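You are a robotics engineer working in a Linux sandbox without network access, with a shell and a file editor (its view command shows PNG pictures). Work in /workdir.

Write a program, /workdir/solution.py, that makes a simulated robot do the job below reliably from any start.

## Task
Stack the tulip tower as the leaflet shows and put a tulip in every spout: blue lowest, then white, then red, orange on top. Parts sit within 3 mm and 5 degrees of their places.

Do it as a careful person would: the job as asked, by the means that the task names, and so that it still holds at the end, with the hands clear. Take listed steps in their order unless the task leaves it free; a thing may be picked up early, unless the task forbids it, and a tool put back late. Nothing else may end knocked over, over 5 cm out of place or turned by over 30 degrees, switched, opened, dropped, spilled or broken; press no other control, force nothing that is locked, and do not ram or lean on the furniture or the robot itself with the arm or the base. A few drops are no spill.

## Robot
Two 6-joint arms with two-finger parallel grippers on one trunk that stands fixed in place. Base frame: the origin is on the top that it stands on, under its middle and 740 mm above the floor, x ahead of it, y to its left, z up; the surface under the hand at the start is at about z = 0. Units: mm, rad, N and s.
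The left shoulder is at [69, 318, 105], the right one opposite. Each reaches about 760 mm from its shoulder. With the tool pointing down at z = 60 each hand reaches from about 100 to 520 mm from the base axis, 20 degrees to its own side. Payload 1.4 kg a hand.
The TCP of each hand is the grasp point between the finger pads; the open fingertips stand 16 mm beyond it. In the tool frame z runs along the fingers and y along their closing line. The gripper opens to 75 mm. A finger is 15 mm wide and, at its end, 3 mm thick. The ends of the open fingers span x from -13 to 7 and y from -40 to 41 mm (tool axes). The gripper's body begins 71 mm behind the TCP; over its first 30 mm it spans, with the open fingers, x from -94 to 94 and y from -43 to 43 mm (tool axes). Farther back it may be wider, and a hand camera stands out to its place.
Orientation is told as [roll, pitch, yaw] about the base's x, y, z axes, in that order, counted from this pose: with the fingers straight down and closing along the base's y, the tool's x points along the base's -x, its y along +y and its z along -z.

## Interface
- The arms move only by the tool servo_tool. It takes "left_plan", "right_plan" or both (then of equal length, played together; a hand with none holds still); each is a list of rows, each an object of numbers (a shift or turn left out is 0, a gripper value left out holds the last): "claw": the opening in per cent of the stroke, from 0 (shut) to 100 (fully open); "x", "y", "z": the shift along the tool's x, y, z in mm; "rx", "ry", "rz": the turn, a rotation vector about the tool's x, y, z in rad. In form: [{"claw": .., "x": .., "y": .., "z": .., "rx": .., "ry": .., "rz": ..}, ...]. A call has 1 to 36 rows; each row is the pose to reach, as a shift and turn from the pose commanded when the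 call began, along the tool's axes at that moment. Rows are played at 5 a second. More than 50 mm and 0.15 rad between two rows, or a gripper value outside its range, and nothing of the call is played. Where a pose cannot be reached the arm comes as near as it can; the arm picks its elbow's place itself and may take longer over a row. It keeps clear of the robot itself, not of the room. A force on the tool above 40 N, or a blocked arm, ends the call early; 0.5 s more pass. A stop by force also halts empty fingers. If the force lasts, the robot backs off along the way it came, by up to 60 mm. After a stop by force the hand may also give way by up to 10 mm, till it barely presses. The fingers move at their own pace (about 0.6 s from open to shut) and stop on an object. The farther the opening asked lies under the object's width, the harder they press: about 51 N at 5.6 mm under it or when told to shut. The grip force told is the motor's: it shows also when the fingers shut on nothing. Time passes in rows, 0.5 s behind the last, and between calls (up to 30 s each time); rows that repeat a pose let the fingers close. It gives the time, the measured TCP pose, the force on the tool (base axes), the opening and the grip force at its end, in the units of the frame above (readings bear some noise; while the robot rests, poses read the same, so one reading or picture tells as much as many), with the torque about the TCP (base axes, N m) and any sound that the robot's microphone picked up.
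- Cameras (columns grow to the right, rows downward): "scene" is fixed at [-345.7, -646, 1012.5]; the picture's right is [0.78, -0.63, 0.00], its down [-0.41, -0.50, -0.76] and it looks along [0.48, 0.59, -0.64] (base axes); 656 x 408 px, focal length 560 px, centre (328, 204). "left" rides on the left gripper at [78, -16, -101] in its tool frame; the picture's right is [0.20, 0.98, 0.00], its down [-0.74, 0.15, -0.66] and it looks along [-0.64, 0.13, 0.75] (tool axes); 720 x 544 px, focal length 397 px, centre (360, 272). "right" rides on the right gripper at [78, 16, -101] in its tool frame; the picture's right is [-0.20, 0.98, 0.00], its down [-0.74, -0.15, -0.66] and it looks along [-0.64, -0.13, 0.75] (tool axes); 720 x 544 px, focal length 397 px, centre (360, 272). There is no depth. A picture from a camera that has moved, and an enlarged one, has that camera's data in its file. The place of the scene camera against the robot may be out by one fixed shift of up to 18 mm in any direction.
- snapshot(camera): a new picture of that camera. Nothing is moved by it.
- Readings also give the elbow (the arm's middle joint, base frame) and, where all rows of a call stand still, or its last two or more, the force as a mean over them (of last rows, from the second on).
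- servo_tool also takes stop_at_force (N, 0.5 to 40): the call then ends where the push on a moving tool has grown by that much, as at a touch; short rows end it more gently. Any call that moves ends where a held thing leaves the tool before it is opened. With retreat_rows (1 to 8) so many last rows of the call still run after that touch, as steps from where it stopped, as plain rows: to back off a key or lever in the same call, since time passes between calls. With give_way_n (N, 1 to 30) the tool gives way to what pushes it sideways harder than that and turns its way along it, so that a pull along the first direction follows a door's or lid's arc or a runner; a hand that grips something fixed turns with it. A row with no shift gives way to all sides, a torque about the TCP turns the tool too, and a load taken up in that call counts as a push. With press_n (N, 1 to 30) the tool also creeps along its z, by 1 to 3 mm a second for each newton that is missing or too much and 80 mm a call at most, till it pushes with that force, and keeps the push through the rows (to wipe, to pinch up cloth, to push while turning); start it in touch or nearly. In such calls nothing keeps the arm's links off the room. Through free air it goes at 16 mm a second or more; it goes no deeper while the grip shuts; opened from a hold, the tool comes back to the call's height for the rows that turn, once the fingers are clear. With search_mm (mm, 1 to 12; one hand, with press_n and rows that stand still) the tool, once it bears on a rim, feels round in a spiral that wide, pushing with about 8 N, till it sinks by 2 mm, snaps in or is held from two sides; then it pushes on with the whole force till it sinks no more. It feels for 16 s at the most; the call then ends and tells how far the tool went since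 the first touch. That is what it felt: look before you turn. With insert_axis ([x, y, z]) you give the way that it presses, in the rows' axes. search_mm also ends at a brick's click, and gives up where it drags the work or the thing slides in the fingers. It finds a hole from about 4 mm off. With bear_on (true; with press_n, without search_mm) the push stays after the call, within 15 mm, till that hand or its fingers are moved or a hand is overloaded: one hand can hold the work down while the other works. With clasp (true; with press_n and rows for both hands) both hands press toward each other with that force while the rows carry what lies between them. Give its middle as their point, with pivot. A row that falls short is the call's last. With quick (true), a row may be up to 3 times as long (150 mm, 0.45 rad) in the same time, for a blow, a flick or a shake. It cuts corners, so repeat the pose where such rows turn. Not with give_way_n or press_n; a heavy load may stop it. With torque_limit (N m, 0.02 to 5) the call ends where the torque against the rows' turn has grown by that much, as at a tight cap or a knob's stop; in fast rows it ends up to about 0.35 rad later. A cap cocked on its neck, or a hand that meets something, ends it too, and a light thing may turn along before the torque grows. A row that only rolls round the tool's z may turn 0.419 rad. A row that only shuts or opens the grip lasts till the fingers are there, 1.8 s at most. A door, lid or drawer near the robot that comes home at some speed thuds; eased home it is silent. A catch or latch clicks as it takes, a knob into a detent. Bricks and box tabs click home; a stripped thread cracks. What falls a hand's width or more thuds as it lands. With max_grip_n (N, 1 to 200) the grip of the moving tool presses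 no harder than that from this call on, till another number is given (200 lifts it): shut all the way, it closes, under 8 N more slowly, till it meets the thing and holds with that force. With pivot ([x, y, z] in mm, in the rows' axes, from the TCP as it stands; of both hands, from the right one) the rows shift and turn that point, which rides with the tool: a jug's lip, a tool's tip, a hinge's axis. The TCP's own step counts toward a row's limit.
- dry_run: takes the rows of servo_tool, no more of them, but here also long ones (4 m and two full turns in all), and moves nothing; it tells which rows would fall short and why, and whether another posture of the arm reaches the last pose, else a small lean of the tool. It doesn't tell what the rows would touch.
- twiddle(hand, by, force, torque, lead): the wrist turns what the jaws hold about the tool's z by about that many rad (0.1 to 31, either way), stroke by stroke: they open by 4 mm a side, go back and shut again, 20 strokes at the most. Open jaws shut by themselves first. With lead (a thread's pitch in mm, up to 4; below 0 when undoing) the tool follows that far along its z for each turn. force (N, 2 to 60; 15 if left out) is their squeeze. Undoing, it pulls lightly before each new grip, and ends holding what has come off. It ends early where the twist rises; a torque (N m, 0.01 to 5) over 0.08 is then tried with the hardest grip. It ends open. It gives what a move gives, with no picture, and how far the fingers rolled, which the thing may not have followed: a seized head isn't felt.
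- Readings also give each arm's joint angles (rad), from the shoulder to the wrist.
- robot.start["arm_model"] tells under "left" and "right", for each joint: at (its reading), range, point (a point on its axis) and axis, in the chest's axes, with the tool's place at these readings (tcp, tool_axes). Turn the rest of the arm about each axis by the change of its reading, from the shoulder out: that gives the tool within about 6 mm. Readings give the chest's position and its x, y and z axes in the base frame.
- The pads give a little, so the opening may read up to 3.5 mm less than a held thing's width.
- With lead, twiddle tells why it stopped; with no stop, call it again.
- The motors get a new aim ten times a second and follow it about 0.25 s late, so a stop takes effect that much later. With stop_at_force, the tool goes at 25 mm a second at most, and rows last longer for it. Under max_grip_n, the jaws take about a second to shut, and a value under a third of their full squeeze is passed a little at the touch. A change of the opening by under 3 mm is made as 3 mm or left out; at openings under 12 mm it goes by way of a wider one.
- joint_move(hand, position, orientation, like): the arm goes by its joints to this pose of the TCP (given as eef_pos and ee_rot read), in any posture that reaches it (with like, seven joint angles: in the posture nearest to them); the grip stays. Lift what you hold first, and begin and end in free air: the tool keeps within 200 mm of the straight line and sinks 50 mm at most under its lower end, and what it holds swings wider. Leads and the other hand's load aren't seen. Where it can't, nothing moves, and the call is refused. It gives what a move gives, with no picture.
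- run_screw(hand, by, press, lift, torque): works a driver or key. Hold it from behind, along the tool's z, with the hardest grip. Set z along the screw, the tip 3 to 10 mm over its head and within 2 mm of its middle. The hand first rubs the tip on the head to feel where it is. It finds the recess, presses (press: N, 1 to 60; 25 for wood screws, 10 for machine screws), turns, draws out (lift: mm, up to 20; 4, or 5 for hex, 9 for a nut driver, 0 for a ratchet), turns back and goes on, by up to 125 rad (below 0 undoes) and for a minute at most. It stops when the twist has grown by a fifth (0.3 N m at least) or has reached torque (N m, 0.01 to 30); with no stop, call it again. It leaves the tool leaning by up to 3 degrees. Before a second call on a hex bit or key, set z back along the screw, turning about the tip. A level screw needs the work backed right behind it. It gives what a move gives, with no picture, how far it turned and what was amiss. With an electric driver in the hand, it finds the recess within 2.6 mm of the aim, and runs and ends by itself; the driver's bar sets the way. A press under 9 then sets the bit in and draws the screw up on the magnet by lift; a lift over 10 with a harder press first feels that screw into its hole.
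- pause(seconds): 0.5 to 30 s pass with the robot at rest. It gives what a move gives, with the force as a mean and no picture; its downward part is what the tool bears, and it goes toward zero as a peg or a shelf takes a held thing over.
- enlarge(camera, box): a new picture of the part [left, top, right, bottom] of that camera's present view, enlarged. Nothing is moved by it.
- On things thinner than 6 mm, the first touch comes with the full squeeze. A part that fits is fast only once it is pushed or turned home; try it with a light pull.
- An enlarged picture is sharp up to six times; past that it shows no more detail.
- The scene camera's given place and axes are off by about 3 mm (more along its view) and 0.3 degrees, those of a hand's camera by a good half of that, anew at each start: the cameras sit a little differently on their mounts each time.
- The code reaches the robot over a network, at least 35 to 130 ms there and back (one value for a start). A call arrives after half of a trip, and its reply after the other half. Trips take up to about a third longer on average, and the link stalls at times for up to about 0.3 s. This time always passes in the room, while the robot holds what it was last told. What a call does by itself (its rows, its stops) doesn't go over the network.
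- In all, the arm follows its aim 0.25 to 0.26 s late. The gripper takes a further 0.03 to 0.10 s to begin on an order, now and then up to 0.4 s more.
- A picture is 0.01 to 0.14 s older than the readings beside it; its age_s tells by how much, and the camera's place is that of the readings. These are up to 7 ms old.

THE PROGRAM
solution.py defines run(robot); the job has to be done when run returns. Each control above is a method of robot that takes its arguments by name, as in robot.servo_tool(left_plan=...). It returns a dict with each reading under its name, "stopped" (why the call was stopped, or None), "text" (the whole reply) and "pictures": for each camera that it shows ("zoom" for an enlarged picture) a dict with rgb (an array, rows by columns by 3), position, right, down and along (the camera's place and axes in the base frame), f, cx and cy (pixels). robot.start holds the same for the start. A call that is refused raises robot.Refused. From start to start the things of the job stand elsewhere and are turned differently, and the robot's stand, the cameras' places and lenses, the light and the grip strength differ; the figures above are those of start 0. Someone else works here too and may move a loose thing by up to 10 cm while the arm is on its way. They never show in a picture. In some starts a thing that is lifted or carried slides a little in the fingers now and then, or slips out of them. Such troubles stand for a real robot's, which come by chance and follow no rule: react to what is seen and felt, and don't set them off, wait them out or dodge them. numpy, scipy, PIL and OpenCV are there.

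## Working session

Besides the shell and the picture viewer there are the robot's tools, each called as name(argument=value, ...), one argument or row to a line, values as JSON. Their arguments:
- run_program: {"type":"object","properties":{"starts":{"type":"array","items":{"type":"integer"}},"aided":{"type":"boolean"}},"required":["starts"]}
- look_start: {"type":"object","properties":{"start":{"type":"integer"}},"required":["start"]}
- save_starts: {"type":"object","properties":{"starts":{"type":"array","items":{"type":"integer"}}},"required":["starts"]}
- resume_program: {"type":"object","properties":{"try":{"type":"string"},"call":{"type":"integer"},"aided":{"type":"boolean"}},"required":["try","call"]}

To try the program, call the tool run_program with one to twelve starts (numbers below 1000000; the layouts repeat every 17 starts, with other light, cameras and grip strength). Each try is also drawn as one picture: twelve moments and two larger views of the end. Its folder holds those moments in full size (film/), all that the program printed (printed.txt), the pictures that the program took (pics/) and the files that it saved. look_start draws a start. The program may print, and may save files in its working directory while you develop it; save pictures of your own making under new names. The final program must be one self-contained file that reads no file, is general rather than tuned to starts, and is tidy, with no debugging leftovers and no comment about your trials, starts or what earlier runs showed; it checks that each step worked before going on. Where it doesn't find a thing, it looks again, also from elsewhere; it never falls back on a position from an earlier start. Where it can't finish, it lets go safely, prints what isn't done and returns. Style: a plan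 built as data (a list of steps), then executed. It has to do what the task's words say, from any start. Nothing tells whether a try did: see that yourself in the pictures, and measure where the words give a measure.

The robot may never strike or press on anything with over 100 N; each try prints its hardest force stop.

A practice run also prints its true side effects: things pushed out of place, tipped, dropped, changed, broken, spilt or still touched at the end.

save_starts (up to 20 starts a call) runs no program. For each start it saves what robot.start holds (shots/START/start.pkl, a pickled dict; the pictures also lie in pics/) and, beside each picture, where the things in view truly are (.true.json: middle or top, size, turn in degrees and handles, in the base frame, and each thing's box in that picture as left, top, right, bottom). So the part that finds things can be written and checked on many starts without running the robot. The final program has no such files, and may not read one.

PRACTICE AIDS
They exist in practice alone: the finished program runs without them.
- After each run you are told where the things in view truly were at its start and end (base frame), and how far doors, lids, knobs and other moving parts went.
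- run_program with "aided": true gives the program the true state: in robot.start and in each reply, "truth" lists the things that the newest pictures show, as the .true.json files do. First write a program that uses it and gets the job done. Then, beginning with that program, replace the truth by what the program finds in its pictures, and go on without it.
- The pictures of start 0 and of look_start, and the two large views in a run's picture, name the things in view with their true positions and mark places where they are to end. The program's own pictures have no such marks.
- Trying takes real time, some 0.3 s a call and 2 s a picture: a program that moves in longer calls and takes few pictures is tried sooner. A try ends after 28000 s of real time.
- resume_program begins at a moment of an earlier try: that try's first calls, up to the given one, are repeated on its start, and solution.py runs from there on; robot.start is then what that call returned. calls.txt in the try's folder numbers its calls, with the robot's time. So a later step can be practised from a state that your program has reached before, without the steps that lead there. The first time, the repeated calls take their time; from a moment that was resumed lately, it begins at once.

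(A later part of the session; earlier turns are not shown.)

```bash
cd /workdir/dev; cat p1*.py p2*.py p3*.py
```

```text
import contextlib
import copy
import itertools
from dataclasses import dataclass, field

import cv2
import numpy as np
from scipy import linalg, ndimage
from scipy.optimize import linear_sum_assignment
from scipy.sparse import csgraph
from scipy.spatial import ConvexHull
from scipy.spatial.distance import cdist
from scipy.spatial.transform import Rotation

# ---------------------------------------------------------------- geometry (mm, rad, 4 x 4 poses)

EX, EY, EZ = np.eye(3)
DEG = np.pi / 180


def unit(v):
    v = np.asarray(v, float)
    return v / np.maximum(np.linalg.norm(v, axis=-1, keepdims=True), 1e-9)


def norm(v):
    return np.linalg.norm(v, axis=-1)


def rot(vector):
    return Rotation.from_rotvec(np.asarray(vector, float)).as_matrix()


def rotvec(matrix):
    return Rotation.from_matrix(matrix).as_rotvec()


def frame(position=(0, 0, 0), turn=np.eye(3)):
    position, turn = np.asarray(position, float), np.asarray(turn, float)
    pose = np.zeros(np.broadcast_shapes(position.shape[:-1], turn.shape[:-2]) + (4, 4))
    pose[..., :3, :3], pose[..., :3, 3], pose[..., 3, 3] = turn, position, 1
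    return pose


def spin(vector):
    return frame(turn=rot(vector))


def inv(pose):
    back = np.swapaxes(pose[..., :3, :3], -1, -2)
    return frame(-(back @ pose[..., :3, 3:])[..., 0], back)


def place(pose, points):
    return np.asarray(points, float) @ pose[:3, :3].T + pose[:3, 3]


def shifted(pose, by):
    return frame(by) @ pose


def nudged(pose, step, centre):
    """The pose turned by step[3:] about a centre and shifted by step[:3]."""
    return frame(centre + step[:3]) @ spin(step[3:]) @ frame(-centre) @ pose


def offset(start, end, centre):
    """The step with which nudged() takes start to end."""
    change = end @ inv(start)
    return np.r_[place(change, centre) - centre, rotvec(change[:3, :3])]


def turn_between(a, b):
    a, b = unit(a), unit(b)
    return unit(np.cross(a, b)) * np.arctan2(norm(np.cross(a, b)), a @ b)


def angle_between(a, b):
    return np.arccos(np.clip(np.sum(unit(a) * unit(b), -1), -1, 1))


def along(position, axis):
    """A frame at a position with its z along an axis."""
    return frame(position, rot(turn_between(EZ, axis)) if unit(axis)[2] > -0.999 else rot(EX * np.pi))


def blend(start, end, share):
    step = offset(start, end, start[:3, 3])
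    return nudged(start, step * share, start[:3, 3])


def ring(count):
    angle = (np.arange(count) + 0.5) * 2 * np.pi / count
    return np.c_[np.cos(angle), np.sin(angle), np.zeros(count)]


QUARTERS = [spin(EZ * k * np.pi / 2) for k in range(4)]


# ---------------------------------------------------------------- shapes: convex solids and their edges

OTHER, WHITE, BLUE, GREEN, RED, ORANGE, YELLOW, BEECH, BLACK, PAINTED, BLOSSOM = range(11)
PLANES = 16
PETALS = ring(6)[:, :2]
HALF_MOTIF = [[(0.5, 1), (0.37, 1), (0.5, 0.845)], [(0.5, 0), (0.37, 0), (0.5, 0.135)],
              [(0.4, 0.307), (0.222, 0.382), (0.044, 0.278), (0.246, 0.235)], PETALS * (0.103, 0.142) + (0.28, 0.605)]
MOTIF = (HALF_MOTIF + [np.multiply(outline, (-1, 1)) for outline in HALF_MOTIF]
         + [[(-0.106, 0.265), (0.106, 0.265), (0.064, 0.052), (-0.064, 0.052)], PETALS * (0.133, 0.183) + (0, 0.775)])


class Shape:
    """Convex solids for sight lines and clearance, their visible edges, and beads (spheres) that fill them."""

    def __init__(self, spacing=2.0):
        self.spacing = spacing
        self.planes, self.corners, self.paints = [], [], []
        self.marks, self.limbs, self.beads = [], [], []

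    def hull(self, corners, paint):
        corners = np.asarray(corners, float)
        planes = np.unique(ConvexHull(corners).equations.round(5), axis=0)
        self.planes.append(np.resize(planes, (PLANES, 4)))
        self.corners.append(corners)
        self.paints.append(paint)

    def count(self, length):
        return max(1, round(length / self.spacing))

    def line(self, start, end, towards=(0, 0, 0), facing=(0, 0, 0)):
        """A straight edge. A painted one has its blue side towards, on a face that looks along facing."""
        start, end = np.asarray(start, float), np.asarray(end, float)
        count = self.count(norm(end - start))
        for share in (np.arange(count) + 0.5) / count:
            self.marks.append(np.r_[start + share * (end - start), unit(end - start), towards, facing])

    def circle(self, pose, radius):
        for out in ring(self.count(2 * np.pi * radius)):
            self.marks.append(np.r_[place(pose, out * radius), pose[:3, :3] @ np.cross(EZ, out), np.zeros(6)])

    def box(self, low, high, paint, pose=np.eye(4), bevel=0.0):
        corners = np.array(list(itertools.product(*zip(low, high))), float)
        self.hull(place(pose, corners), paint)
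        if bevel is not None:
            inner = place(pose, corners - np.sign(corners - corners.mean(0)) * bevel)
            for i, bit in itertools.product(range(8), (1, 2, 4)):
                if not i & bit:
                    self.line(inner[i], inner[i | bit])

    def string(self, start, end, radius, step=None):
        count = int(np.ceil(norm(np.subtract(end, start)) / (step or max(1.3 * radius, 6)))) + 1
        self.beads += [np.r_[point, radius] for point in np.linspace(start, end, count)]

    def foot(self, width, height):
        """A square plug with a chamfered end."""
        low, high = (width / 2 - 1.6) * np.array([1, 1, 0]), width / 2 * np.array([1, 1, 0])
        self.hull([place(quarter, p) for quarter in QUARTERS for p in (low, high + 1.7 * EZ, high + height * EZ)], WHITE)
        for quarter, turned in zip(QUARTERS, QUARTERS[1:] + QUARTERS[:1]):
            for corner in (low, high + 1.7 * EZ):
                self.line(place(quarter, corner), place(turned, corner))
            self.line(place(quarter, high + 1.7 * EZ), place(quarter, high + height * EZ))

    def block(self, width, foot, top, paint, bevel=0.0):
        self.box((-width / 2, -width / 2, foot), (width / 2, width / 2, top), paint, bevel=bevel)

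    def rim(self, width, hollow, foot, top, paint, bevel=0.0):
        """Four walls round a square recess."""
        for quarter in QUARTERS:
            self.box((hollow / 2, -width / 2, foot), (width / 2, width / 2, top), paint, quarter, None)
            for half in (width / 2 - bevel, hollow / 2 + bevel):
                for a, b in (((-half, top - bevel), (half, top - bevel)), ((-half, foot), (half, foot)),
                             ((half, foot), (half, top - bevel))):
                    self.line(place(quarter, (half, *a)), place(quarter, (half, *b)))

    def lathe(self, pose, profile, circles=(), outlined=True):
        """A turned body from rows of (height, radius, paint up to the next row)."""
        for (z0, r0, paint), (z1, r1, _) in zip(profile, profile[1:]):
            self.hull(place(pose, np.r_[ring(12) * r0 + EZ * z0, ring(12) * r1 + EZ * z1]), paint)
            count = self.count(z1 - z0) if outlined else 0
            for share in (np.arange(count) + 0.5) / max(count, 1):
                self.limbs.append(np.r_[place(pose, EZ * (z0 + share * (z1 - z0))), pose[:3, 2],
                                        r0 + share * (r1 - r0), (r1 - r0) / (z1 - z0)])
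        for height, radius in circles:
            self.circle(pose @ frame(EZ * height), radius)

    def decorate(self, width, span, foot, top):
        """The blue motif, span wide, on the four sides of a block."""
        for quarter, outline in itertools.product(QUARTERS, MOTIF):
            points = place(quarter, [(width / 2, u * span, foot + v * (top - foot)) for u, v in outline])
            for a, b in zip(points, np.roll(points, -1, 0)):
                inward = np.cross(quarter[:3, 0], unit(b - a))
                self.line(a, b, inward * np.sign(inward @ (points.mean(0) - a)), quarter[:3, 0])

    def add(self, other, pose):
        """Takes in the solids and edges of another shape."""
        turn = pose[:3, :3].T
        self.planes += list(other.planes @ inv(pose))
        self.corners += [place(pose, corners) for corners in other.corners]
        self.paints += list(other.paints)
        self.marks += list(other.marks @ linalg.block_diag(*[turn] * 4) + np.r_[pose[:3, 3], np.zeros(9)])
        self.limbs += list(other.limbs @ linalg.block_diag(turn, turn, np.eye(2)) + np.r_[pose[:3, 3], np.zeros(5)])

    def done(self):
        self.planes, self.paints = np.array(self.planes), np.array(self.paints)
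        self.centres = np.array([(c.min(0) + c.max(0)) / 2 for c in self.corners])
        self.radii = np.array([norm(c - m).max() for c, m in zip(self.corners, self.centres)])
        self.marks, self.limbs = np.reshape(self.marks, (-1, 12)), np.reshape(self.limbs, (-1, 8))
        self.beads = np.reshape(self.beads, (-1, 4))
        self.vertices = np.concatenate(self.corners)
        self.middle = (self.vertices.min(0) + self.vertices.max(0)) / 2
        self.reach = norm(self.vertices - self.middle).max()
        return self

    def edges(self, eye):
        """Rows of (point, tangent, blue side, face normal) with the outlines as seen from eye."""
        centre, axis, radius, slope = self.limbs[:, :3], self.limbs[:, 3:6], self.limbs[:, 6], self.limbs[:, 7]
        height = np.sum((eye - centre) * axis, 1)
        across = eye - centre - height[:, None] * axis
        cos = np.clip((radius + slope * height) / np.maximum(norm(across), 1e-6), -1, 1)[:, None]
        rows = [self.marks]
        for side in (1, -1):
            out = cos * unit(across) + side * np.sqrt(1 - cos ** 2) * np.cross(axis, unit(across))
            tangent = unit(axis + slope[:, None] * out) * (abs(cos) < 0.97)
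            rows.append(np.c_[centre + radius[:, None] * out, tangent, np.zeros((len(out), 6))])
        return np.concatenate(rows)


class Solids:
    """Shapes at their poses, gathered for ray casts and distances."""

    def __init__(self, placed):
        placed = list(placed)
        planes = [np.zeros((0, PLANES, 4))] + [shape.planes @ inv(pose) for shape, pose in placed]
        self.planes = np.concatenate(planes).astype(np.float32)
        self.centres = np.concatenate([np.zeros((0, 3))] + [place(pose, shape.centres) for shape, pose in placed])
        self.radii = np.concatenate([[]] + [shape.radii for shape, _ in placed])
        self.paints = np.concatenate([[]] + [shape.paints for shape, _ in placed]).astype(int)
        self.middles = np.reshape([place(pose, shape.middle) for shape, pose in placed], (-1, 3))
        self.reaches = np.array([shape.reach for shape, _ in placed])
        self.firsts = np.cumsum([0] + [len(shape.radii) for shape, _ in placed])

    def cast(self, eye, rays, shrink=0.0):
        """Distance to the first solid along each unit ray (inf for none), and its number (-1)."""
        to = self.centres - eye
        ray, solid = np.nonzero(np.maximum(rays @ to.T, 0) ** 2 >= np.sum(to ** 2, 1) - self.radii ** 2)
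        start = (self.planes @ np.r_[eye, 1].astype(np.float32))[solid] + np.float32(shrink)
        rate = (self.planes[solid, :, :3] @ rays[ray, :, None].astype(np.float32))[..., 0]
        cut = -start / np.where(abs(rate) < 1e-7, 1e-7, rate)
        enter = np.where(rate <= -1e-7, cut, 0).max(1, initial=0)
        leave = np.where(rate > -1e-7, cut, np.inf).min(1, initial=np.inf)
        hits = np.flatnonzero((enter > 0) & (enter < leave))
        hits = hits[np.argsort(-enter[hits])]
        depth, which = np.full(len(rays), np.inf), np.full(len(rays), -1)
        depth[ray[hits]], which[ray[hits]] = enter[hits], solid[hits]
        return depth, which

    def distance(self, points, most):
        """Distance from each point to the nearest solid, no more than that point's most."""
        nearest = np.array(most, float)
        point, group = np.nonzero(cdist(points, self.middles) < self.reaches + nearest[:, None])
        counts = np.diff(self.firsts)[group]
        point = np.repeat(point, counts)
        solid = np.arange(len(point)) + np.repeat(self.firsts[group] + counts - np.cumsum(counts), counts)
        rough = norm(points[point] - self.centres[solid]) - self.radii[solid]
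        point, solid, rough = (column[rough < nearest[point]] for column in (point, solid, rough))
        planes = self.planes[solid]
        gaps = (planes[..., :3] @ points[point, :, None].astype(np.float32))[..., 0] + planes[..., 3]
        np.minimum.at(nearest, point, np.maximum(gaps.max(1, initial=-np.inf), rough))
        return nearest


# ---------------------------------------------------------------- the things of the job; origins are at their feet

SPOUT_LEAN, DROOP = 35 * DEG, 3.7 * DEG
SPOUT = [(-36, 4, WHITE), (-32, 7.2, WHITE), (-8.9, 7.2, BLUE), (-5.4, 7.2, WHITE), (0, 8.7, WHITE)]
SPOUT_CIRCLES = [(-8.9, 7.2), (-5.4, 7.2), (0, 8.7), (0, 6.2)]


def spout_frames(width):
    """The mouths of a tier's spouts, z pointing out of them."""
    mouth = frame((width / np.sqrt(2) + 21.1, 0, 45.9), rot(EY * SPOUT_LEAN))
    return [quarter @ spin(EZ * np.pi / 4) @ mouth for quarter in QUARTERS]


def tier_shape(width, foot, hollow):
    shape = Shape()
    shape.foot(foot, 9)
    shape.block(width, 9, 50.8, PAINTED, 0.3)
    shape.decorate(width, 0.809 * width, 13.6, 45.3)
    shape.rim(width + 0.5, hollow, 50.8, 58, BLUE, 0.2)
    for mouth in spout_frames(width):
        shape.lathe(mouth, SPOUT, SPOUT_CIRCLES)
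        shape.string(place(mouth, -29 * EZ), place(mouth, -5 * EZ), 9)
    for quarter in QUARTERS:
        shape.string(place(quarter, (width / 2 - 11, width / 2 - 11, 12)),
                     place(quarter, (width / 2 - 11, width / 2 - 11, 48)), 14)
    return shape.done()


def plinth_shape():
    shape = Shape(3.0)
    shape.block(114.3, 0, 13, WHITE, 0.5)
    shape.block(105.9, 13, 15.5, BLUE, 0.2)
    shape.block(90, 15.5, 51.8, PAINTED, 0.5)
    shape.decorate(90, 73, 20.1, 47.5)
    shape.rim(79.2, 45.4, 51.8, 60, WHITE, 0.4)
    return shape.done()


def spire_shape():
    shape = Shape(1.2)
    shape.foot(25.8, 7.6)
    shape.block(33.3, 7.6, 29.8, PAINTED, 0.4)
    shape.decorate(33.3, 26.8, 10.3, 27.5)
    neck = [(29.8, 13.6, BLUE), (36.3, 7.25, WHITE), (61.1, 7.25, BLUE), (64.8, 7.25, WHITE), (70, 8.6, WHITE)]
    shape.lathe(np.eye(4), neck, [row[:2] for row in neck] + [(70, 6)])
    shape.string(40 * EZ, 64 * EZ, 9)
    shape.string(17 * EZ, 17 * EZ, 22)
    return shape.done()


TULIP_HEAD = [(83, 3.5), (84.5, 7.5), (87, 9.5), (91, 11.2), (96, 12), (101, 11.9), (107, 11)]
TULIP_MIDDLE, TULIP_TOP = 98, 115
HOLES = [np.array([x, y, 8.5]) for x in (-23, 23) for y in (-69, -23, 23, 69)]
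HOLE_DEPTH = 23.5


def tulip_shape(paint):
    shape = Shape(1.5)
    shape.lathe(np.eye(4), [(0, 1.4, GREEN), (1.6, 2.7, GREEN), (83, 2.7, GREEN)], [(0, 1.2)])
    shape.lathe(np.eye(4), [(*row, paint) for row in TULIP_HEAD])
    shape.lathe(np.eye(4), [(107, 11, BLACK), (TULIP_TOP, 9.5, BLACK)], outlined=False)
    shape.string(3 * EZ, 80 * EZ, 3.5, 7)
    shape.string(94 * EZ, 105 * EZ, 12)
    return shape.done()


def holder_shape():
    shape = Shape(1.5)
    shape.box((-42.4, -88.3, 0), (42.4, 88.3, 32), BEECH, bevel=0.3)
    for hole in HOLES:
        shape.circle(frame(hole + HOLE_DEPTH * EZ), 3.6)
    return shape.done()


def leaflet_shape():
    shape = Shape(8.0)
    shape.box((0, -202, 0), (1.5, 202, 305), WHITE, spin(EY * 0.52), 0)
    shape.box((2, -202, 0), (150, 202, 1.5), OTHER, bevel=None)
    return shape.done()


def resting_poses(shape, balance):
    """The poses in which a shape can lie on the table, tipped about its y; balance is the height of its weight."""
    outline = shape.vertices[:, [0, 2]]
    hull, poses = ConvexHull(outline), []
    for (x, z, depth), ends in zip(hull.equations, hull.simplices):
        first, second = (outline[ends] - (0, balance)) @ (z, -x)
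        if first * second < 0 and x > -1e-6 and abs(first - second) > 15:
            turn = spin(EY * np.arctan2(x, -z))
            poses.append(shifted(turn, -place(turn, shape.middle) * (1, 1, 0) - depth * EZ))
    return sorted(poses, key=lambda pose: -pose[2, 2])


def grip_pose(tilt, x, z, short=0.0):
    """The tool's pose in a thing's frame: leaning by tilt degrees, and stopping short of the point x, 0, z."""
    return frame((x, 0, z), rot(-tilt * DEG * EY) @ TOOL_DOWN) @ frame(-short * EZ)


@dataclass(eq=False)
class Kind:
    """What a thing looks like, how it can lie, how to take it, and the seats that it offers to others.

    Grips are pairs of a tool pose and its cost; width is what they hold; entry is how deep it goes into a seat.
    """
    name: str
    shape: Shape
    telltales: tuple
    turns: int = 4
    rests: list = field(default_factory=lambda: [np.eye(4)])
    width: float = 0.0
    grips: list = ()
    entry: float = 0.0
    seats: dict = field(default_factory=dict)
    weight: float = 0.1

    @property
    def is_tulip(self):
        return self.turns > 4

    @property
    def opening(self):
        return min(self.width + (15 if self.is_tulip else 20), OPEN_GAP)


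def tier_kind(name, width, foot, hollow, weight):
    shape = tier_shape(width, foot, hollow)
    seats = {"top": [frame(50.2 * EZ)], "spout": [mouth @ frame(-SPOUT_DEPTH * EZ) for mouth in spout_frames(width)]}
    grips = [(grip_pose(*row), min(((row[0] - 25) / 22) ** 2, 9)) for row in TIER_GRIPS]
    return Kind(name, shape, (BLUE, WHITE), 4, resting_poses(shape, 31), width, grips, 7.2, seats, weight)


def tulip_kind(name, paint):
    shape = tulip_shape(paint)
    grips = [(grip_pose(tilt, 0, TULIP_MIDDLE, short), ((tilt - 15) / 35) ** 2 + abs(short) / 7)
             for short, least, most in TULIP_GRIPS for tilt in range(least, most + 1, 10)]
    return Kind(name, shape, (paint, GREEN), 24, resting_poses(shape, 82)[:1], 23, grips, SPOUT_DEPTH)


TOOL_DOWN = np.diag([-1.0, 1, -1])
TIER_GRIPS = [(-50, -1, 67), (-45, -4, 66), (-38, -6, 64), (-30, -6, 61), (-20, -6, 59), (-10, -4, 56), (0, -3, 53),
              (10, -3, 50), (20, -2, 47), (30, -1, 46), (40, 0, 47), (50, 0, 50), (60, 2, 53), (70, 6, 54)]
TULIP_GRIPS = [(0, -20, 120), (9, 40, 120), (-15, 30, 80), (-28, 35, 75)]
OPEN_GAP = 75.0
SPOUT_DEPTH = 30.0
PLINTH = Kind("plinth", plinth_shape(), (BLUE, WHITE), seats={"top": [frame(51.2 * EZ)]})
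LARGE = tier_kind("large tier", 58, 44, 40.8, 1.9)
MEDIUM = tier_kind("medium tier", 50, 39.3, 33.5, 1.45)
SMALL = tier_kind("small tier", 42, 32, 27, 1.05)
SPIRE = Kind("spire", spire_shape(), (BLUE, WHITE), 4, resting_poses(spire_shape(), 24), 33.3,
             [(grip_pose(tilt, 0, 25, 7), ((tilt - 25) / 30) ** 2) for tilt in range(0, 100, 8)], 7.2,
             {"spout": [frame((70 - SPOUT_DEPTH) * EZ)]}, 0.3)
TULIPS = {paint: tulip_kind(name + " tulip", paint) for paint, name in
          ((BLUE, "blue"), (WHITE, "white"), (RED, "red"), (ORANGE, "orange"), (YELLOW, "yellow"))}
SOME_TULIP = tulip_kind("tulip", BLOSSOM)
HOLDER = Kind("holder", holder_shape(), (RED, YELLOW, BEECH), 2, seats={"hole": [frame(hole) for hole in HOLES]})
LEAFLET = Kind("leaflet", leaflet_shape(), (WHITE, WHITE), 1)
```

```bash
cd /workdir/dev; cat p4_vision.py p4b_finding.py p5_kinematics.py
```

```text
# ---------------------------------------------------------------- vision: fitting shapes to pictures

PLAIN = 0.42


def ramp(value, low, high):
    return np.clip((value - low) / (high - low), 0, 1)


def spread(shift, turn):
    """A covariance from standard deviations in mm and degrees."""
    return np.diag(np.r_[np.broadcast_to(shift, 3), np.broadcast_to(turn, 3) * DEG] ** 2)


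@dataclass(eq=False)
class Body:
    """A pose on a parent. Its doubt is a covariance of steps about the pivot, in the parent's axes.

    Its play is the doubt about what may change unseen.
    """
    local: np.ndarray
    doubt: np.ndarray = None
    shape: Shape = None
    pivot: np.ndarray = None
    parent: object = None
    play: np.ndarray = 0

    @property
    def pose(self):
        return self.local if self.parent is None else self.parent.pose @ self.local

    @property
    def anchor(self):
        return place(self.local, self.shape.middle if self.pivot is None else self.pivot)

    @property
    def centre(self):
        return place(self.pose, self.shape.middle)

    def chain(self):
        """Itself and its parents, as far as they are in doubt."""
        return ([] if self.doubt is None else [self]) + (self.parent.chain() if self.parent else [])

    def lever(self, points):
        """The shift of each point for a step of this body."""
        base = np.eye(4) if self.parent is None else self.parent.pose
        arms = place(inv(base), points) - self.anchor
        turns = np.cross(np.eye(3), arms[:, None]).transpose(0, 2, 1)
        return base[:3, :3] @ np.concatenate([np.broadcast_to(np.eye(3), turns.shape), turns], 2)


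def camera_pose(picture):
    axes = np.array([picture[name] for name in ("right", "down", "along")], float).T
    return frame(picture["position"], rot(rotvec(axes)))


class Lens:
    """How a camera's picture maps the room."""

    def __init__(self, name, picture, camera):
        self.name, self.camera = name, camera
        self.f, self.centre = picture["f"], np.array([picture["cx"], picture["cy"]]) - 0.5
        self.size = np.array(np.shape(picture["rgb"])[1::-1])

    @property
    def pose(self):
        return self.camera.pose

    @property
    def eye(self):
        return self.pose[:3, 3]

    def at(self, pose):
        moved = copy.copy(self)
        moved.camera = Body(pose)
        return moved

    def project(self, points):
        local = (points - self.eye) @ self.pose[:3, :3]
        return local[..., :2] / np.maximum(local[..., 2:], 1) * self.f + self.centre

    def rays(self, pixels):
        return unit(np.c_[(pixels - self.centre) / self.f, np.ones(len(pixels))] @ self.pose[:3, :3].T)

    def shows(self, pixels, margin=2):
        return np.all((pixels >= margin) & (pixels < self.size - margin), -1)

    def scale(self, points):
        """Pixels to a mm."""
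        return self.f / norm(points - self.eye)

    def sees(self, points, solids, depth=0.0):
        """Which points lie in the picture with nothing before them, or nothing nearer than depth."""
        free = solids.cast(self.eye, unit(points - self.eye))[0] > norm(points - self.eye) - depth
        return free & self.shows(self.project(points))


class View(Lens):
    """A picture, and for each pixel how well it fits each paint."""

    def __init__(self, name, picture, camera):
        super().__init__(name, picture, camera)
        self.rgb = np.asarray(picture["rgb"], np.float32)
        red, green, blue = cv2.split(cv2.GaussianBlur(self.rgb, (0, 0), 0.8))
        light = (red + green + blue) / 3 + 12
        cool, leafy = (blue - red) / light, (green - (red + blue) / 2) / light
        self.tones = cv2.merge([np.log(light), cool * 0.9, leafy * 1.2])
        hue = (green - blue) / np.maximum(red - blue, 1)
        warm = ramp(-cool, 0.5, 0.9)
        paint = [np.ones_like(light)] * 11
        paint[WHITE] = ramp(-abs(cool), -0.5, -0.22) * ramp(light, 45, 85)
        paint[BLUE] = ramp(cool, 0.1, 0.4)
        paint[GREEN] = ramp((green - np.maximum(red, blue)) / light, -0.02, 0.18)
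        paint[RED] = warm * ramp(-hue, -0.2, -0.1)
        paint[ORANGE] = ramp(-cool, 0.8, 1.2) * ramp(hue, 0.1, 0.2) * ramp(-hue, -0.62, -0.5)
        paint[YELLOW] = ramp(-cool, 0.8, 1.1) * ramp(hue, 0.55, 0.68)
        paint[BEECH] = np.maximum(ramp(-cool, 0.15, 0.35) * ramp(hue, 0.35, 0.48), ramp(light, 240, 255))
        paint[BLACK] = ramp(-light, -110, -60) * ramp(-abs(cool), -0.45, -0.25)
        paint[PAINTED] = np.maximum(paint[WHITE], 0.7 * paint[BLUE])
        paint[BLOSSOM] = np.max([paint[k] for k in TULIPS], 0)
        self.paint = np.array(paint)

    def paint_at(self, paints, pixels):
        x, y = np.moveaxis(np.clip(np.rint(pixels).astype(int), 0, self.size - 1), -1, 0)
        return self.paint[paints, y, x]

    def agreement(self, edges, pixels, gap):
        """How well the paints on the two sides of pixels (edges by any number) are those expected."""
        step = edges.normals[:, None] * gap
        first, second = edges.paints[:, :1], edges.paints[:, 1:]
        a, b = self.paint_at(first, pixels - step), self.paint_at(second, pixels + step)
        spill_a = self.paint_at(first, pixels + step) * (first != OTHER)
        spill_b = self.paint_at(second, pixels - step) * (second != OTHER)
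        spill = np.where((first == OTHER) | (second == OTHER), spill_a + spill_b, spill_a * spill_b)
        return a * b * (1 - 0.75 * spill) * self.shows(pixels)


class Edges:
    """The edge points of a shape that a view can see, with the paints expected on their two sides."""

    def __init__(self, view, shape, pose, solids, most=500):
        rows = shape.edges(place(inv(pose), view.eye))
        points = place(pose, rows[:, :3])
        tangents, towards, facing = (rows[:, k:k + 3] @ pose[:3, :3].T for k in (3, 6, 9))
        sight, pixels = unit(points - view.eye), view.project(points)
        painted = norm(facing) > 0
        keep = np.flatnonzero(view.shows(pixels, -0.15 * view.size[1]) & (norm(np.cross(sight, tangents)) > 0.25)
                              & (~painted | (np.sum(sight * facing, 1) < -0.25)))
        if len(keep) > 3 * most:
            keep = keep[np.sort(np.argsort(keep * 0.618034 % 1)[:3 * most])]
        points, pixels, painted = points[keep], pixels[keep], painted[keep]
        normals = unit(view.project(points + 0.1 * tangents[keep]) - pixels)[:, ::-1] * [-1, 1]
        normals[np.sum((view.project(points + 0.1 * towards[keep]) - pixels) * normals, 1) < 0] *= -1
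        depth = norm(points - view.eye)
        gap = normals * np.maximum(1.1 * view.f / depth, 0.7)[:, None]
        hit, which = solids.cast(view.eye, view.rays(np.r_[pixels - gap, pixels + gap]))
        hit, which = hit.reshape(2, -1).T - depth[:, None], which.reshape(2, -1).T
        paints = np.where(which < 0, OTHER, solids.paints[which])
        paints[painted] = WHITE, BLUE
        plain = np.where(paints == PAINTED, WHITE, paints)
        alike = plain[:, 0] == plain[:, 1]
        clear = solids.cast(view.eye, unit(points - view.eye), 0.7)[0] > depth - 0.3
        seen = clear & (hit.max(1) > -4) & (hit.min(1) > -9) & (hit.min(1) < 6) & (plain != BLACK).all(1)
        seen = np.flatnonzero(seen)
        seen = seen[np.sort(np.argsort(seen * 0.618034 % 1)[:most])]
        self.rows, self.points, self.pixels, self.normals = keep[seen], points[seen], pixels[seen], normals[seen]
        self.paints, self.weights = paints[seen], np.where(alike, 0.3, 1.0)[seen]
        self.scale = view.f / np.median(depth) if len(depth) else 1.0

    def pull(self, view):
        """Pixels along each normal for a shift of its point."""
        local = (self.points - view.eye) @ view.pose[:3, :3]
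        pull = np.c_[self.normals, -np.sum(self.normals * local[:, :2], 1) / local[:, 2]] * view.f / local[:, 2:]
        return pull @ view.pose[:3, :3].T

    def profile(self, view, reach, step):
        """Offsets along the normals, how sharply the picture changes there, and how well its paints agree."""
        offsets = np.arange(-reach - step, reach + 1.5 * step, step)
        pixels = (self.pixels[:, None] + self.normals[:, None] * offsets[:, None]).astype(np.float32)
        aside = (self.normals[:, None, ::-1] * [1.2, -1.2]).astype(np.float32)
        tones = sum(cv2.remap(view.tones, pixels + k * aside, None, cv2.INTER_LINEAR, borderMode=cv2.BORDER_REPLICATE)
                    for k in (-1, 0, 1)) / 3
        change = norm(tones[:, 2:] - tones[:, :-2]) / min(step, 1.5)
        peak = change / (ndimage.maximum_filter1d(change, 2 * round(1.5 / step) + 1) + 1e-6)
        strength = change ** 2 / (change ** 2 + 0.15 ** 2) * peak ** 6
        gap = max(1.8, step, min(0.7 * self.scale, 3))
        return offsets[1:-1], strength, view.agreement(self, pixels[:, 1:-1], gap)


def match(view, edges, blur):
    """For each edge: the offset to the picture's edge within about blur pixels, the trust in it, and its score.

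    The score asks less of the paints than the trust does, as shadows and glare change them.
    """
    offsets, strength, agreement = edges.profile(view, 2.5 * blur + 1, max(0.5, blur / 5))
    strength = strength * np.exp(-0.5 * (offsets / blur) ** 2)
    trust = strength * (0.04 + 0.96 * agreement)
    sharp = trust ** 2 + 1e-12
    return sharp @ offsets / sharp.sum(1), trust.max(1), np.max(strength * (0.65 + 0.35 * agreement), 1)


def best_shifts(view, groups, reach, warps=np.zeros((1, 1, 2))):
    """The shifts in the picture that lay groups of edges best on its paints, and how well they lie then.

    They share a shift of up to reach pixels, and differ by one of the warps (groups by any number).
    """
    step = max(reach / 14, 1.2)
    half = int(reach / step)
    cells = np.indices((2 * half + 1,) * 2).reshape(2, -1).T
    grid, score = (cells - half) * step, 0
    for edges, warp in zip(groups, warps):
        field = edges.weights @ view.agreement(edges, edges.pixels[:, None] + grid, 1.2 * step)
        score += ndimage.map_coordinates(field.reshape(2 * half + 1, -1), (cells[:, None] + warp / step).T, order=1,
                                         mode="nearest")
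    warp, cell = np.unravel_index(np.argmax(score * (1 - 0.15 * (norm(grid) / reach) ** 2)), score.shape)
    return grid[cell] + warps[:, warp], score[warp, cell] / (sum(edges.weights.sum() for edges in groups) + 5)


def solids_of(bodies):
    return Solids((body.shape, body.pose) for body in bodies)


@dataclass
class Search:
    """Coarse steps that range over shares of the doubt, then fine ones within so many pixels.

    Slack is how many times its play is added to the doubt of a free-standing body.
    """
    scopes: tuple
    blurs: tuple
    slack: float = 0.0


class Fit:
    """Moves the doubtful bodies and cameras till the shapes lie on the pictures' edges.

    Sightings are pairs of a view and bodies that are sought in it together, as far off as the doubt allows.
    Others are bodies that may hide them.
    """

    def __init__(self, sightings, others, search):
        self.sightings, self.views = sightings, list(dict.fromkeys(view for view, _ in sightings))
        sought = [body for _, bodies in sightings for body in bodies]
        free = dict.fromkeys(link for body in sought + [view.camera for view in self.views] for link in body.chain())
        self.slots = {body: slice(6 * k, 6 * k + 6) for k, body in enumerate(free)}
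        self.bodies, self.rng = dict.fromkeys(sought + list(others)), np.random.default_rng(0)
        self.before, self.found = self.state(), {}
        self.run(search)

    def state(self):
        return {body: (body.local, body.doubt) for body in self.slots}

    def restore(self, state):
        for body, (local, doubt) in state.items():
            body.local, body.doubt = local, doubt

    def run(self, search):
        self.doubt = linalg.block_diag(*[doubt + search.slack * body.play * (body.parent is None)
                                         for body, (_, doubt) in self.before.items()])
        known, self.found = np.linalg.inv(self.doubt), {}
        for scope, blur in [(scope, 0) for scope in search.scopes] + [(0, blur) for blur in search.blurs]:
            normal, solids = known.copy(), solids_of(self.bodies)
            pull = known @ np.ravel([offset(body.local, local, body.anchor) for body, (local, _) in self.before.items()])
            for view, bodies in self.sightings:
                for rows, gaps, weights in self.measure(view, bodies, solids, scope, blur):
                    normal += rows.T @ (rows * weights[:, None])
                    pull += rows.T @ (weights * gaps)
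            doubt = np.linalg.inv(normal)
            for body, slot in self.slots.items():
                body.local, body.doubt = nudged(body.local, doubt[slot] @ pull, body.anchor), doubt[slot, slot]

    def improve(self, search):
        """Searches on from the present poses, and goes back to them unless that is clearly better."""
        state, found, score = self.state(), self.found, self.score()
        self.run(search)
        if self.score() < score + 0.015:
            self.restore(state)
            self.found = found

    def measure(self, view, bodies, solids, scope, blur):
        """Rows of the least squares problem; without blur, from a search for all the bodies at once."""
        near = [body for body in bodies
                if view.shows(view.project(body.centre), -body.shape.reach * view.scale(body.centre))]
        most = min(1200 // (len(near) + 2), 360) // (1 if blur else 2)
        groups = {body: Edges(view, body.shape, body.pose, solids, most) for body in near}
        groups = {body: edges for body, edges in groups.items() if len(edges.points)}
        self.found.update({(view, body): np.zeros(3) for body in bodies})
        shifts = self.seek(view, groups, scope) if groups and scope else {}
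        for body, edges in groups.items():
            gaps, trust, score = match(view, edges, blur) if blur else (edges.normals @ shifts[body], 1.0, 1.0)
            expected = edges.weights * view.shows(edges.pixels)
            self.found[view, body] = np.array([np.sum(expected * value) for value in (1, trust, score)])
            rows = (edges.pull(view)[:, None] @ self.relative(body, view.camera, edges.points))[:, 0]
            yield rows, gaps, expected * trust / (2 + (0.5 * edges.scale) ** 2 + ((blur or 8) - 1.5) ** 2)

    def seek(self, view, groups, scope):
        """The shift in the picture of each body's edges, from among those that the doubt allows."""
        steps = self.rng.multivariate_normal(0 * self.doubt[0], self.doubt, 120, check_valid="ignore")
        steps *= np.linspace(0, 1, len(steps))[:, None] ** 0.3 * scope * 1.3
        middles = {body: edges.points.mean(0)[None] for body, edges in groups.items()}
        moves = np.array([view.project(middle + steps @ self.relative(body, view.camera, middle)[0].T)
                          - view.project(middle) for body, middle in middles.items()])
        sizes = [edges.weights.sum() for edges in groups.values()]
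        common, scale = np.average(moves, 0, sizes), np.average([edges.scale for edges in groups.values()], 0, sizes)
        reach = min(4 * scope * scale + 3 * common.std(0).max(), 100 * scale)
        return dict(zip(groups, best_shifts(view, groups.values(), reach, moves - common)[0]))

    def relative(self, body, other, points):
        """The shift of points of one body against another, for steps of all that is fitted."""
        rows = np.zeros((len(points), 3, 6 * len(self.slots)))
        for owner, sign in ((body, 1), (other, -1)):
            for link in owner.chain():
                if link in self.slots:
                    rows[..., self.slots[link]] += sign * link.lever(points)
        return rows

    def tally(self, bodies=None, view=None):
        """How many edges should show, and the sums of their trust and score; of some bodies or one view if given."""
        return sum((row for (seer, body), row in self.found.items()
                    if view in (None, seer) and (bodies is None or body in bodies)), np.zeros(3))

    def score(self, bodies=None, view=None):
        count, _, score = self.tally(bodies, view)
        return score / (count + 8)

    def shows(self, bodies=None, view=None):
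        """Whether bodies show plainly in a view, or in any."""
        return any(self.score(bodies, each) > PLAIN for each in ([view] if view else self.views))

    def denies(self, bodies=None, view=None):
        """Whether bodies should show and don't."""
        return self.tally(bodies, view)[0] > 45 and not self.shows(bodies, view)

    def dissent(self, view):
        """The share of a view's edges that belong to bodies which it denies."""
        denied = [body for body in self.bodies if self.denies([body], view)]
        return self.tally(denied, view)[0] / (self.tally(view=view)[0] + 1)


# ---------------------------------------------------------------- vision: finding things on the table

@dataclass(eq=False)
class Thing(Body):
    """A body of a kind. If it is seated, seat is that seat on the parent, and rest how it should lie there."""
    kind: Kind = None
    seat: np.ndarray = None
    rest: np.ndarray = None

    def become(self, other):
        vars(self).update(vars(other))

    def loosen(self):
        """Allows for what may have changed since it was last seen."""
        if self.seat is None:
            self.doubt = self.doubt + self.play
        else:
            self.local, self.doubt = self.rest, self.play


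def turned(doubt, pose):
    """A doubt in a pose's own axes, told in those of its parent."""
    both = np.kron(np.eye(2), pose[:3, :3])
    return both @ doubt @ both.T


def seated(kind, parent, seat):
    """A thing in a seat of another; in a leaning seat it droops."""
    play = spread(0.5, (1.8, 1.8, 1)) if kind.is_tulip else spread((0.5, 0.5, 0.3), (0.25, 0.25, 1.2))
    rest = nudged(seat, np.r_[0, 0, 0, unit(np.cross(EZ, seat[:3, 2])) * DROOP], place(seat, 12 * EZ))
    return Thing(rest, turned(play, seat), kind.shape, 12 * EZ, parent, turned(play, seat), kind, seat, rest)


def table_doubt(thing, shift, turn):
    """The doubt about a thing that rests on the table."""
    upright = abs(thing.local[2, 2]) > 0.99
    doubt = spread((shift, shift, 0.3 if upright else 1.5), (0.1, 0.1, turn) if upright else (2, 2, turn))
    return doubt + spread((0, 0, 2), (0.3, 1.5, 0)) * (thing.shape is LEAFLET.shape)


def standing(kind, pose=np.eye(4), shift=2.0, turn=1.0):
    thing = Thing(pose, shape=kind.shape, kind=kind, play=spread((0.8, 0.8, 0), (0, 0, 0.4)))
    thing.doubt = table_doubt(thing, shift, turn)
    return thing


def whole(group):
    """The kind of the first of some things, with the others on it."""
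    root, shape = group[0], Shape()
    if len(group) == 1:
        return copy.copy(root.kind)
    for thing in group:
        shape.add(thing.shape, inv(root.pose) @ thing.pose)
    return Kind(root.kind.name, shape.done(), root.kind.telltales, 1)


def leads(view, kind, spots, known):
    """The spots at which a kind's telltale paints show outside the known bodies, best first and well apart."""
    mask = np.zeros(view.size[::-1], np.uint8)
    for body in known:
        for corners in body.shape.corners:
            points = place(body.pose, corners)
            if ((points - view.eye) @ view.pose[:3, 2]).min() > 5:
                cv2.fillConvexPoly(mask, cv2.convexHull(np.rint(view.project(points)).astype(np.int32)), 1)
    mask = cv2.dilate(mask, np.ones((5, 5), np.uint8))
    points = spots + EZ * (12 if kind.is_tulip else kind.shape.middle[2])
    points = points[view.shows(view.project(points))]
    pixels, covers = view.project(points), []
    for paint, share in itertools.product(kind.telltales, (0.4, 0.75)):
        half = share * kind.shape.reach * view.scale(points)[:, None]
        (x0, y0), (x1, y1) = (np.clip(np.rint(pixels + way * half), 0, view.size).astype(int).T for way in (-1, 1))
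        total = cv2.integral(view.paint[paint] * (1 - mask))
        covers.append((total[y1, x1] - total[y0, x1] - total[y1, x0] + total[y0, x0]) / (4 * half[:, 0] ** 2))
    strength, found = np.exp(np.log(np.maximum(covers, 0.0005)).mean(0)), []
    while len(points) and strength.max() > 0.012 and len(found) < 8:
        found.append(points[strength.argmax()] * (1, 1, 0))
        strength = strength * (norm(points - points[strength.argmax()]) > max(0.8 * kind.shape.reach, 50))
    return found


def guesses(view, kind, spot, rests):
    """Poses of a kind near a spot, each with how well it lies on the picture's paints."""
    for rest in rests:
        whole = 360 // kind.turns if abs(rest[2, 2]) > 0.99 else 360
        for yaw in np.arange(-30, 31, 10) if kind.shape is LEAFLET.shape else np.arange(0, whole, 15):
            pose = spin(EZ * yaw * DEG) @ rest
            middle = spot + place(pose, kind.shape.middle) * EZ
            pose = shifted(pose, middle - place(pose, kind.shape.middle))
            edges = Edges(view, kind.shape, pose, Solids([(kind.shape, pose)]), 110)
            if len(edges.points):
                shift, score = best_shifts(view, [edges], max(42, 0.55 * kind.shape.reach) * edges.scale)
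                ray = view.rays(view.project(middle[None]) + shift)[0]
                if ray[2] < -0.1:
                    yield score, shifted(pose, view.eye + ray * (middle - view.eye)[2] / ray[2] - middle)


def recognise(view, kinds, spot, known, fallen):
    """The share of edges that show, the kind and the pose of what fits best near a spot."""
    results, sight = [(0, None, None)], np.r_[unit(spot - view.eye), 0, 0, 0]
    for kind in kinds:
        options = guesses(view, kind, spot, kind.rests if fallen else kind.rests[:1])
        for _, pose in sorted(options, key=lambda option: -option[0])[:4 if fallen else 3]:
            trial, thing = view.at(view.pose), standing(kind, pose, 0.06 * kind.shape.reach, 8)
            trial.camera.pivot, trial.camera.doubt = np.zeros(3), np.outer(sight, sight) * 12 ** 2 + spread(0.01, 0.001)
            fit = Fit([(trial, [thing])], known, Search((1,), (8, 6, 4, 3, 2, 2)))
            count, trust, _ = fit.tally()
            results.append((trust / (count + 5) * ramp(count, 20, 80), kind, thing.pose))
    return max(results, key=lambda result: result[0])


# ---------------------------------------------------------------- the arms' build

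SIDES = {"left": 1, "right": -1}
JOINTS = [0, 1, 3, 4, 5, 6]
SHOULDER = np.array([60, 300, 105.0])
UPPER_ARM, FOREARM, WRIST = 264.0, np.array([245, 0, 60.0]), 74.0
LINK_STEPS = np.array([(0, 0, 0), (20, 0, 0), (0, 0, UPPER_ARM), FOREARM, (WRIST, 0, 0), (0, 0, 0)])
LINK_AXES = [2, 1, 1, 1, 2, 0]
TOOL = frame((166.3, 0, -44), rot(EY * np.pi / 2))
JOINT_ZERO = np.array([0, 0, np.pi / 2, 0, np.pi / 2, 0])


def joint_signs(side):
    """From the joint readings to angles about the links' own axes."""
    return np.array([-side, 1, 1, 1, side, -side])


def link_frames(side, angles):
    """For rows of six angles: the frames of the six links, and that of the tool."""
    angles = np.atleast_2d(angles)
    pose, frames = frame(SHOULDER * [1, side, 1]), []
    for k, axis in enumerate(LINK_AXES):
        i, j = (axis + 1) % 3, (axis + 2) % 3
        step = np.tile(frame(LINK_STEPS[k]), (len(angles), 1, 1))
        step[:, i, i] = step[:, j, j] = np.cos(angles[:, k])
        step[:, j, i], step[:, i, j] = np.sin(angles[:, k]), -np.sin(angles[:, k])
        pose = pose @ step
        frames.append(pose)
    return np.stack(frames + [pose @ TOOL], 1)


def link_angles(side, poses):
    """The elbow-up angles for rows of tool poses; NaN where out of reach."""
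    wrist = np.reshape(poses, (-1, 4, 4)) @ inv(TOOL)
    x, y, z = (wrist[:, :3, 3] - SHOULDER * [1, side, 1]).T
    swing = np.arctan2(y, x)
    turn = rot(-swing[:, None] * EZ) @ wrist[:, :3, :3]
    pitch, yaw = np.arctan2(-turn[:, 2, 0], turn[:, 0, 0]), np.arcsin(np.clip(turn[:, 1, 0], -1, 1))
    roll = np.arctan2(-turn[:, 1, 2], turn[:, 1, 1])
    out, up = np.hypot(x, y) - LINK_STEPS[1, 0] - WRIST * np.cos(pitch), z + WRIST * np.sin(pitch)
    length = norm(FOREARM)
    cos = (out ** 2 + up ** 2 - UPPER_ARM ** 2 - length ** 2) / (2 * UPPER_ARM * length)
    bend = np.arccos(np.where(abs(cos) <= 1, cos, np.nan))
    shoulder = np.arctan2(out, up) - np.arctan2(length * np.sin(bend), UPPER_ARM + length * np.cos(bend))
    elbow = bend + np.arctan2(FOREARM[2], FOREARM[0]) - np.pi / 2
    return np.stack([swing, shoulder, elbow, pitch - shoulder - elbow, yaw, roll], 1)


def plain_shape(boxes=(), rods=()):
    """A dark shape from boxes (low, high) and rods (start, end, radius); the rods are its beads."""
    shape = Shape()
    for low, high in boxes:
        shape.box(low, high, BLACK, bevel=None)
    for start, end, radius in rods:
        length = norm(np.subtract(end, start))
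        shape.lathe(along(start, np.subtract(end, start)), [(-0.5 * radius, radius, BLACK),
                                                            (length + 0.5 * radius, radius, BLACK)], outlined=False)
        shape.string(start, end, radius * 1.08)
    return shape


def finger_shape():
    """One finger, its pad at y = 0 and its back toward +y."""
    shape = Shape()
    rows = [(16, -4, 2.5), (-17, -35, 7), (-36, -53, 14.5), (-52, -80, 21), (-56, -94, 21), (-68, -94, 21)]
    for pair in zip(rows, rows[1:]):
        shape.hull([(x, y, z) for z, back, thick in pair for x in (back, 7) for y in (0, thick)], BLACK)
    heights, backs, thicks = np.array(rows[::-1]).T
    for z in (14, 7, -1, -10, -20, -32, -45, -58):
        back, radius = np.interp(z, heights, backs), np.interp(z, heights, thicks) / 2
        shape.string((back + radius, radius, z), (7 - radius, radius, z), radius, max(2.2 * radius, 8))
    return shape.done()


def hand_shape(side):
    camera = np.array([88, -17 * side, -110])
    shape = plain_shape([((-94, -40, -88), (8, 40, -66)), (camera - (13, 13, 14), camera + (13, 13, 14))],
                        [((-43, 0, -104), (-43, 0, -175), 29), ((-18, -4 * side, -122), (72, -14 * side, -114), 5)])
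    for y in (-28, -9, 9, 28):
        shape.string((-82, y, -77), (-4, y, -77), 14, 20)
    shape.string((-80, 0, -98), (-80, 0, -98), 18)
    shape.string(camera, camera, 17)
    return shape.done()


FINGER, MIRRORED = finger_shape(), np.diag([1.0, -1, 1, 1])
HANDS = {side: hand_shape(side) for side in SIDES.values()}
LINKS = {1: plain_shape(rods=[((0, 0, 70), (0, 0, 215), 36), ((0, -34, 264), (0, 34, 264), 38)]).done(),
         2: plain_shape(rods=[((10, -22, 10), (60, -22, 60), 27), ((10, 22, 10), (60, 22, 60), 27),
                              ((80, 0, 58), (225, 0, 60), 35)]).done(),
         3: plain_shape(rods=[((0, 0, 0), (45, 0, 10), 36), ((74, 0, 35), (74, 0, 72), 31)]).done()}
PEDESTAL = plain_shape([((-42, -100, -105), (36, 100, -101))])
PEDESTAL.lathe(np.eye(4), [(*row, BLACK) for row in ((-105, 42), (-42, 42), (-22, 60), (20, 60), (45, 45))], outlined=False)
PEDESTAL.done()
MAST = plain_shape(rods=[((0, 0, 0), (0, 0, 35), 46), ((-14, 0, 60), (-162, 0, 534), 24),
                         ((-162, 0, 534), (-162, 0, 740), 28)]).done()


def arm_shapes(side, frames, gap):
    """The arm's shapes at their poses, for one row of link frames."""
    tool = frames[6]
    return ([(shape, frames[link]) for link, shape in LINKS.items()] + [(HANDS[side], tool)]
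            + [(FINGER, tool @ frame(EY * gap / 2)), (FINGER, tool @ MIRRORED @ frame(EY * gap / 2))])
```

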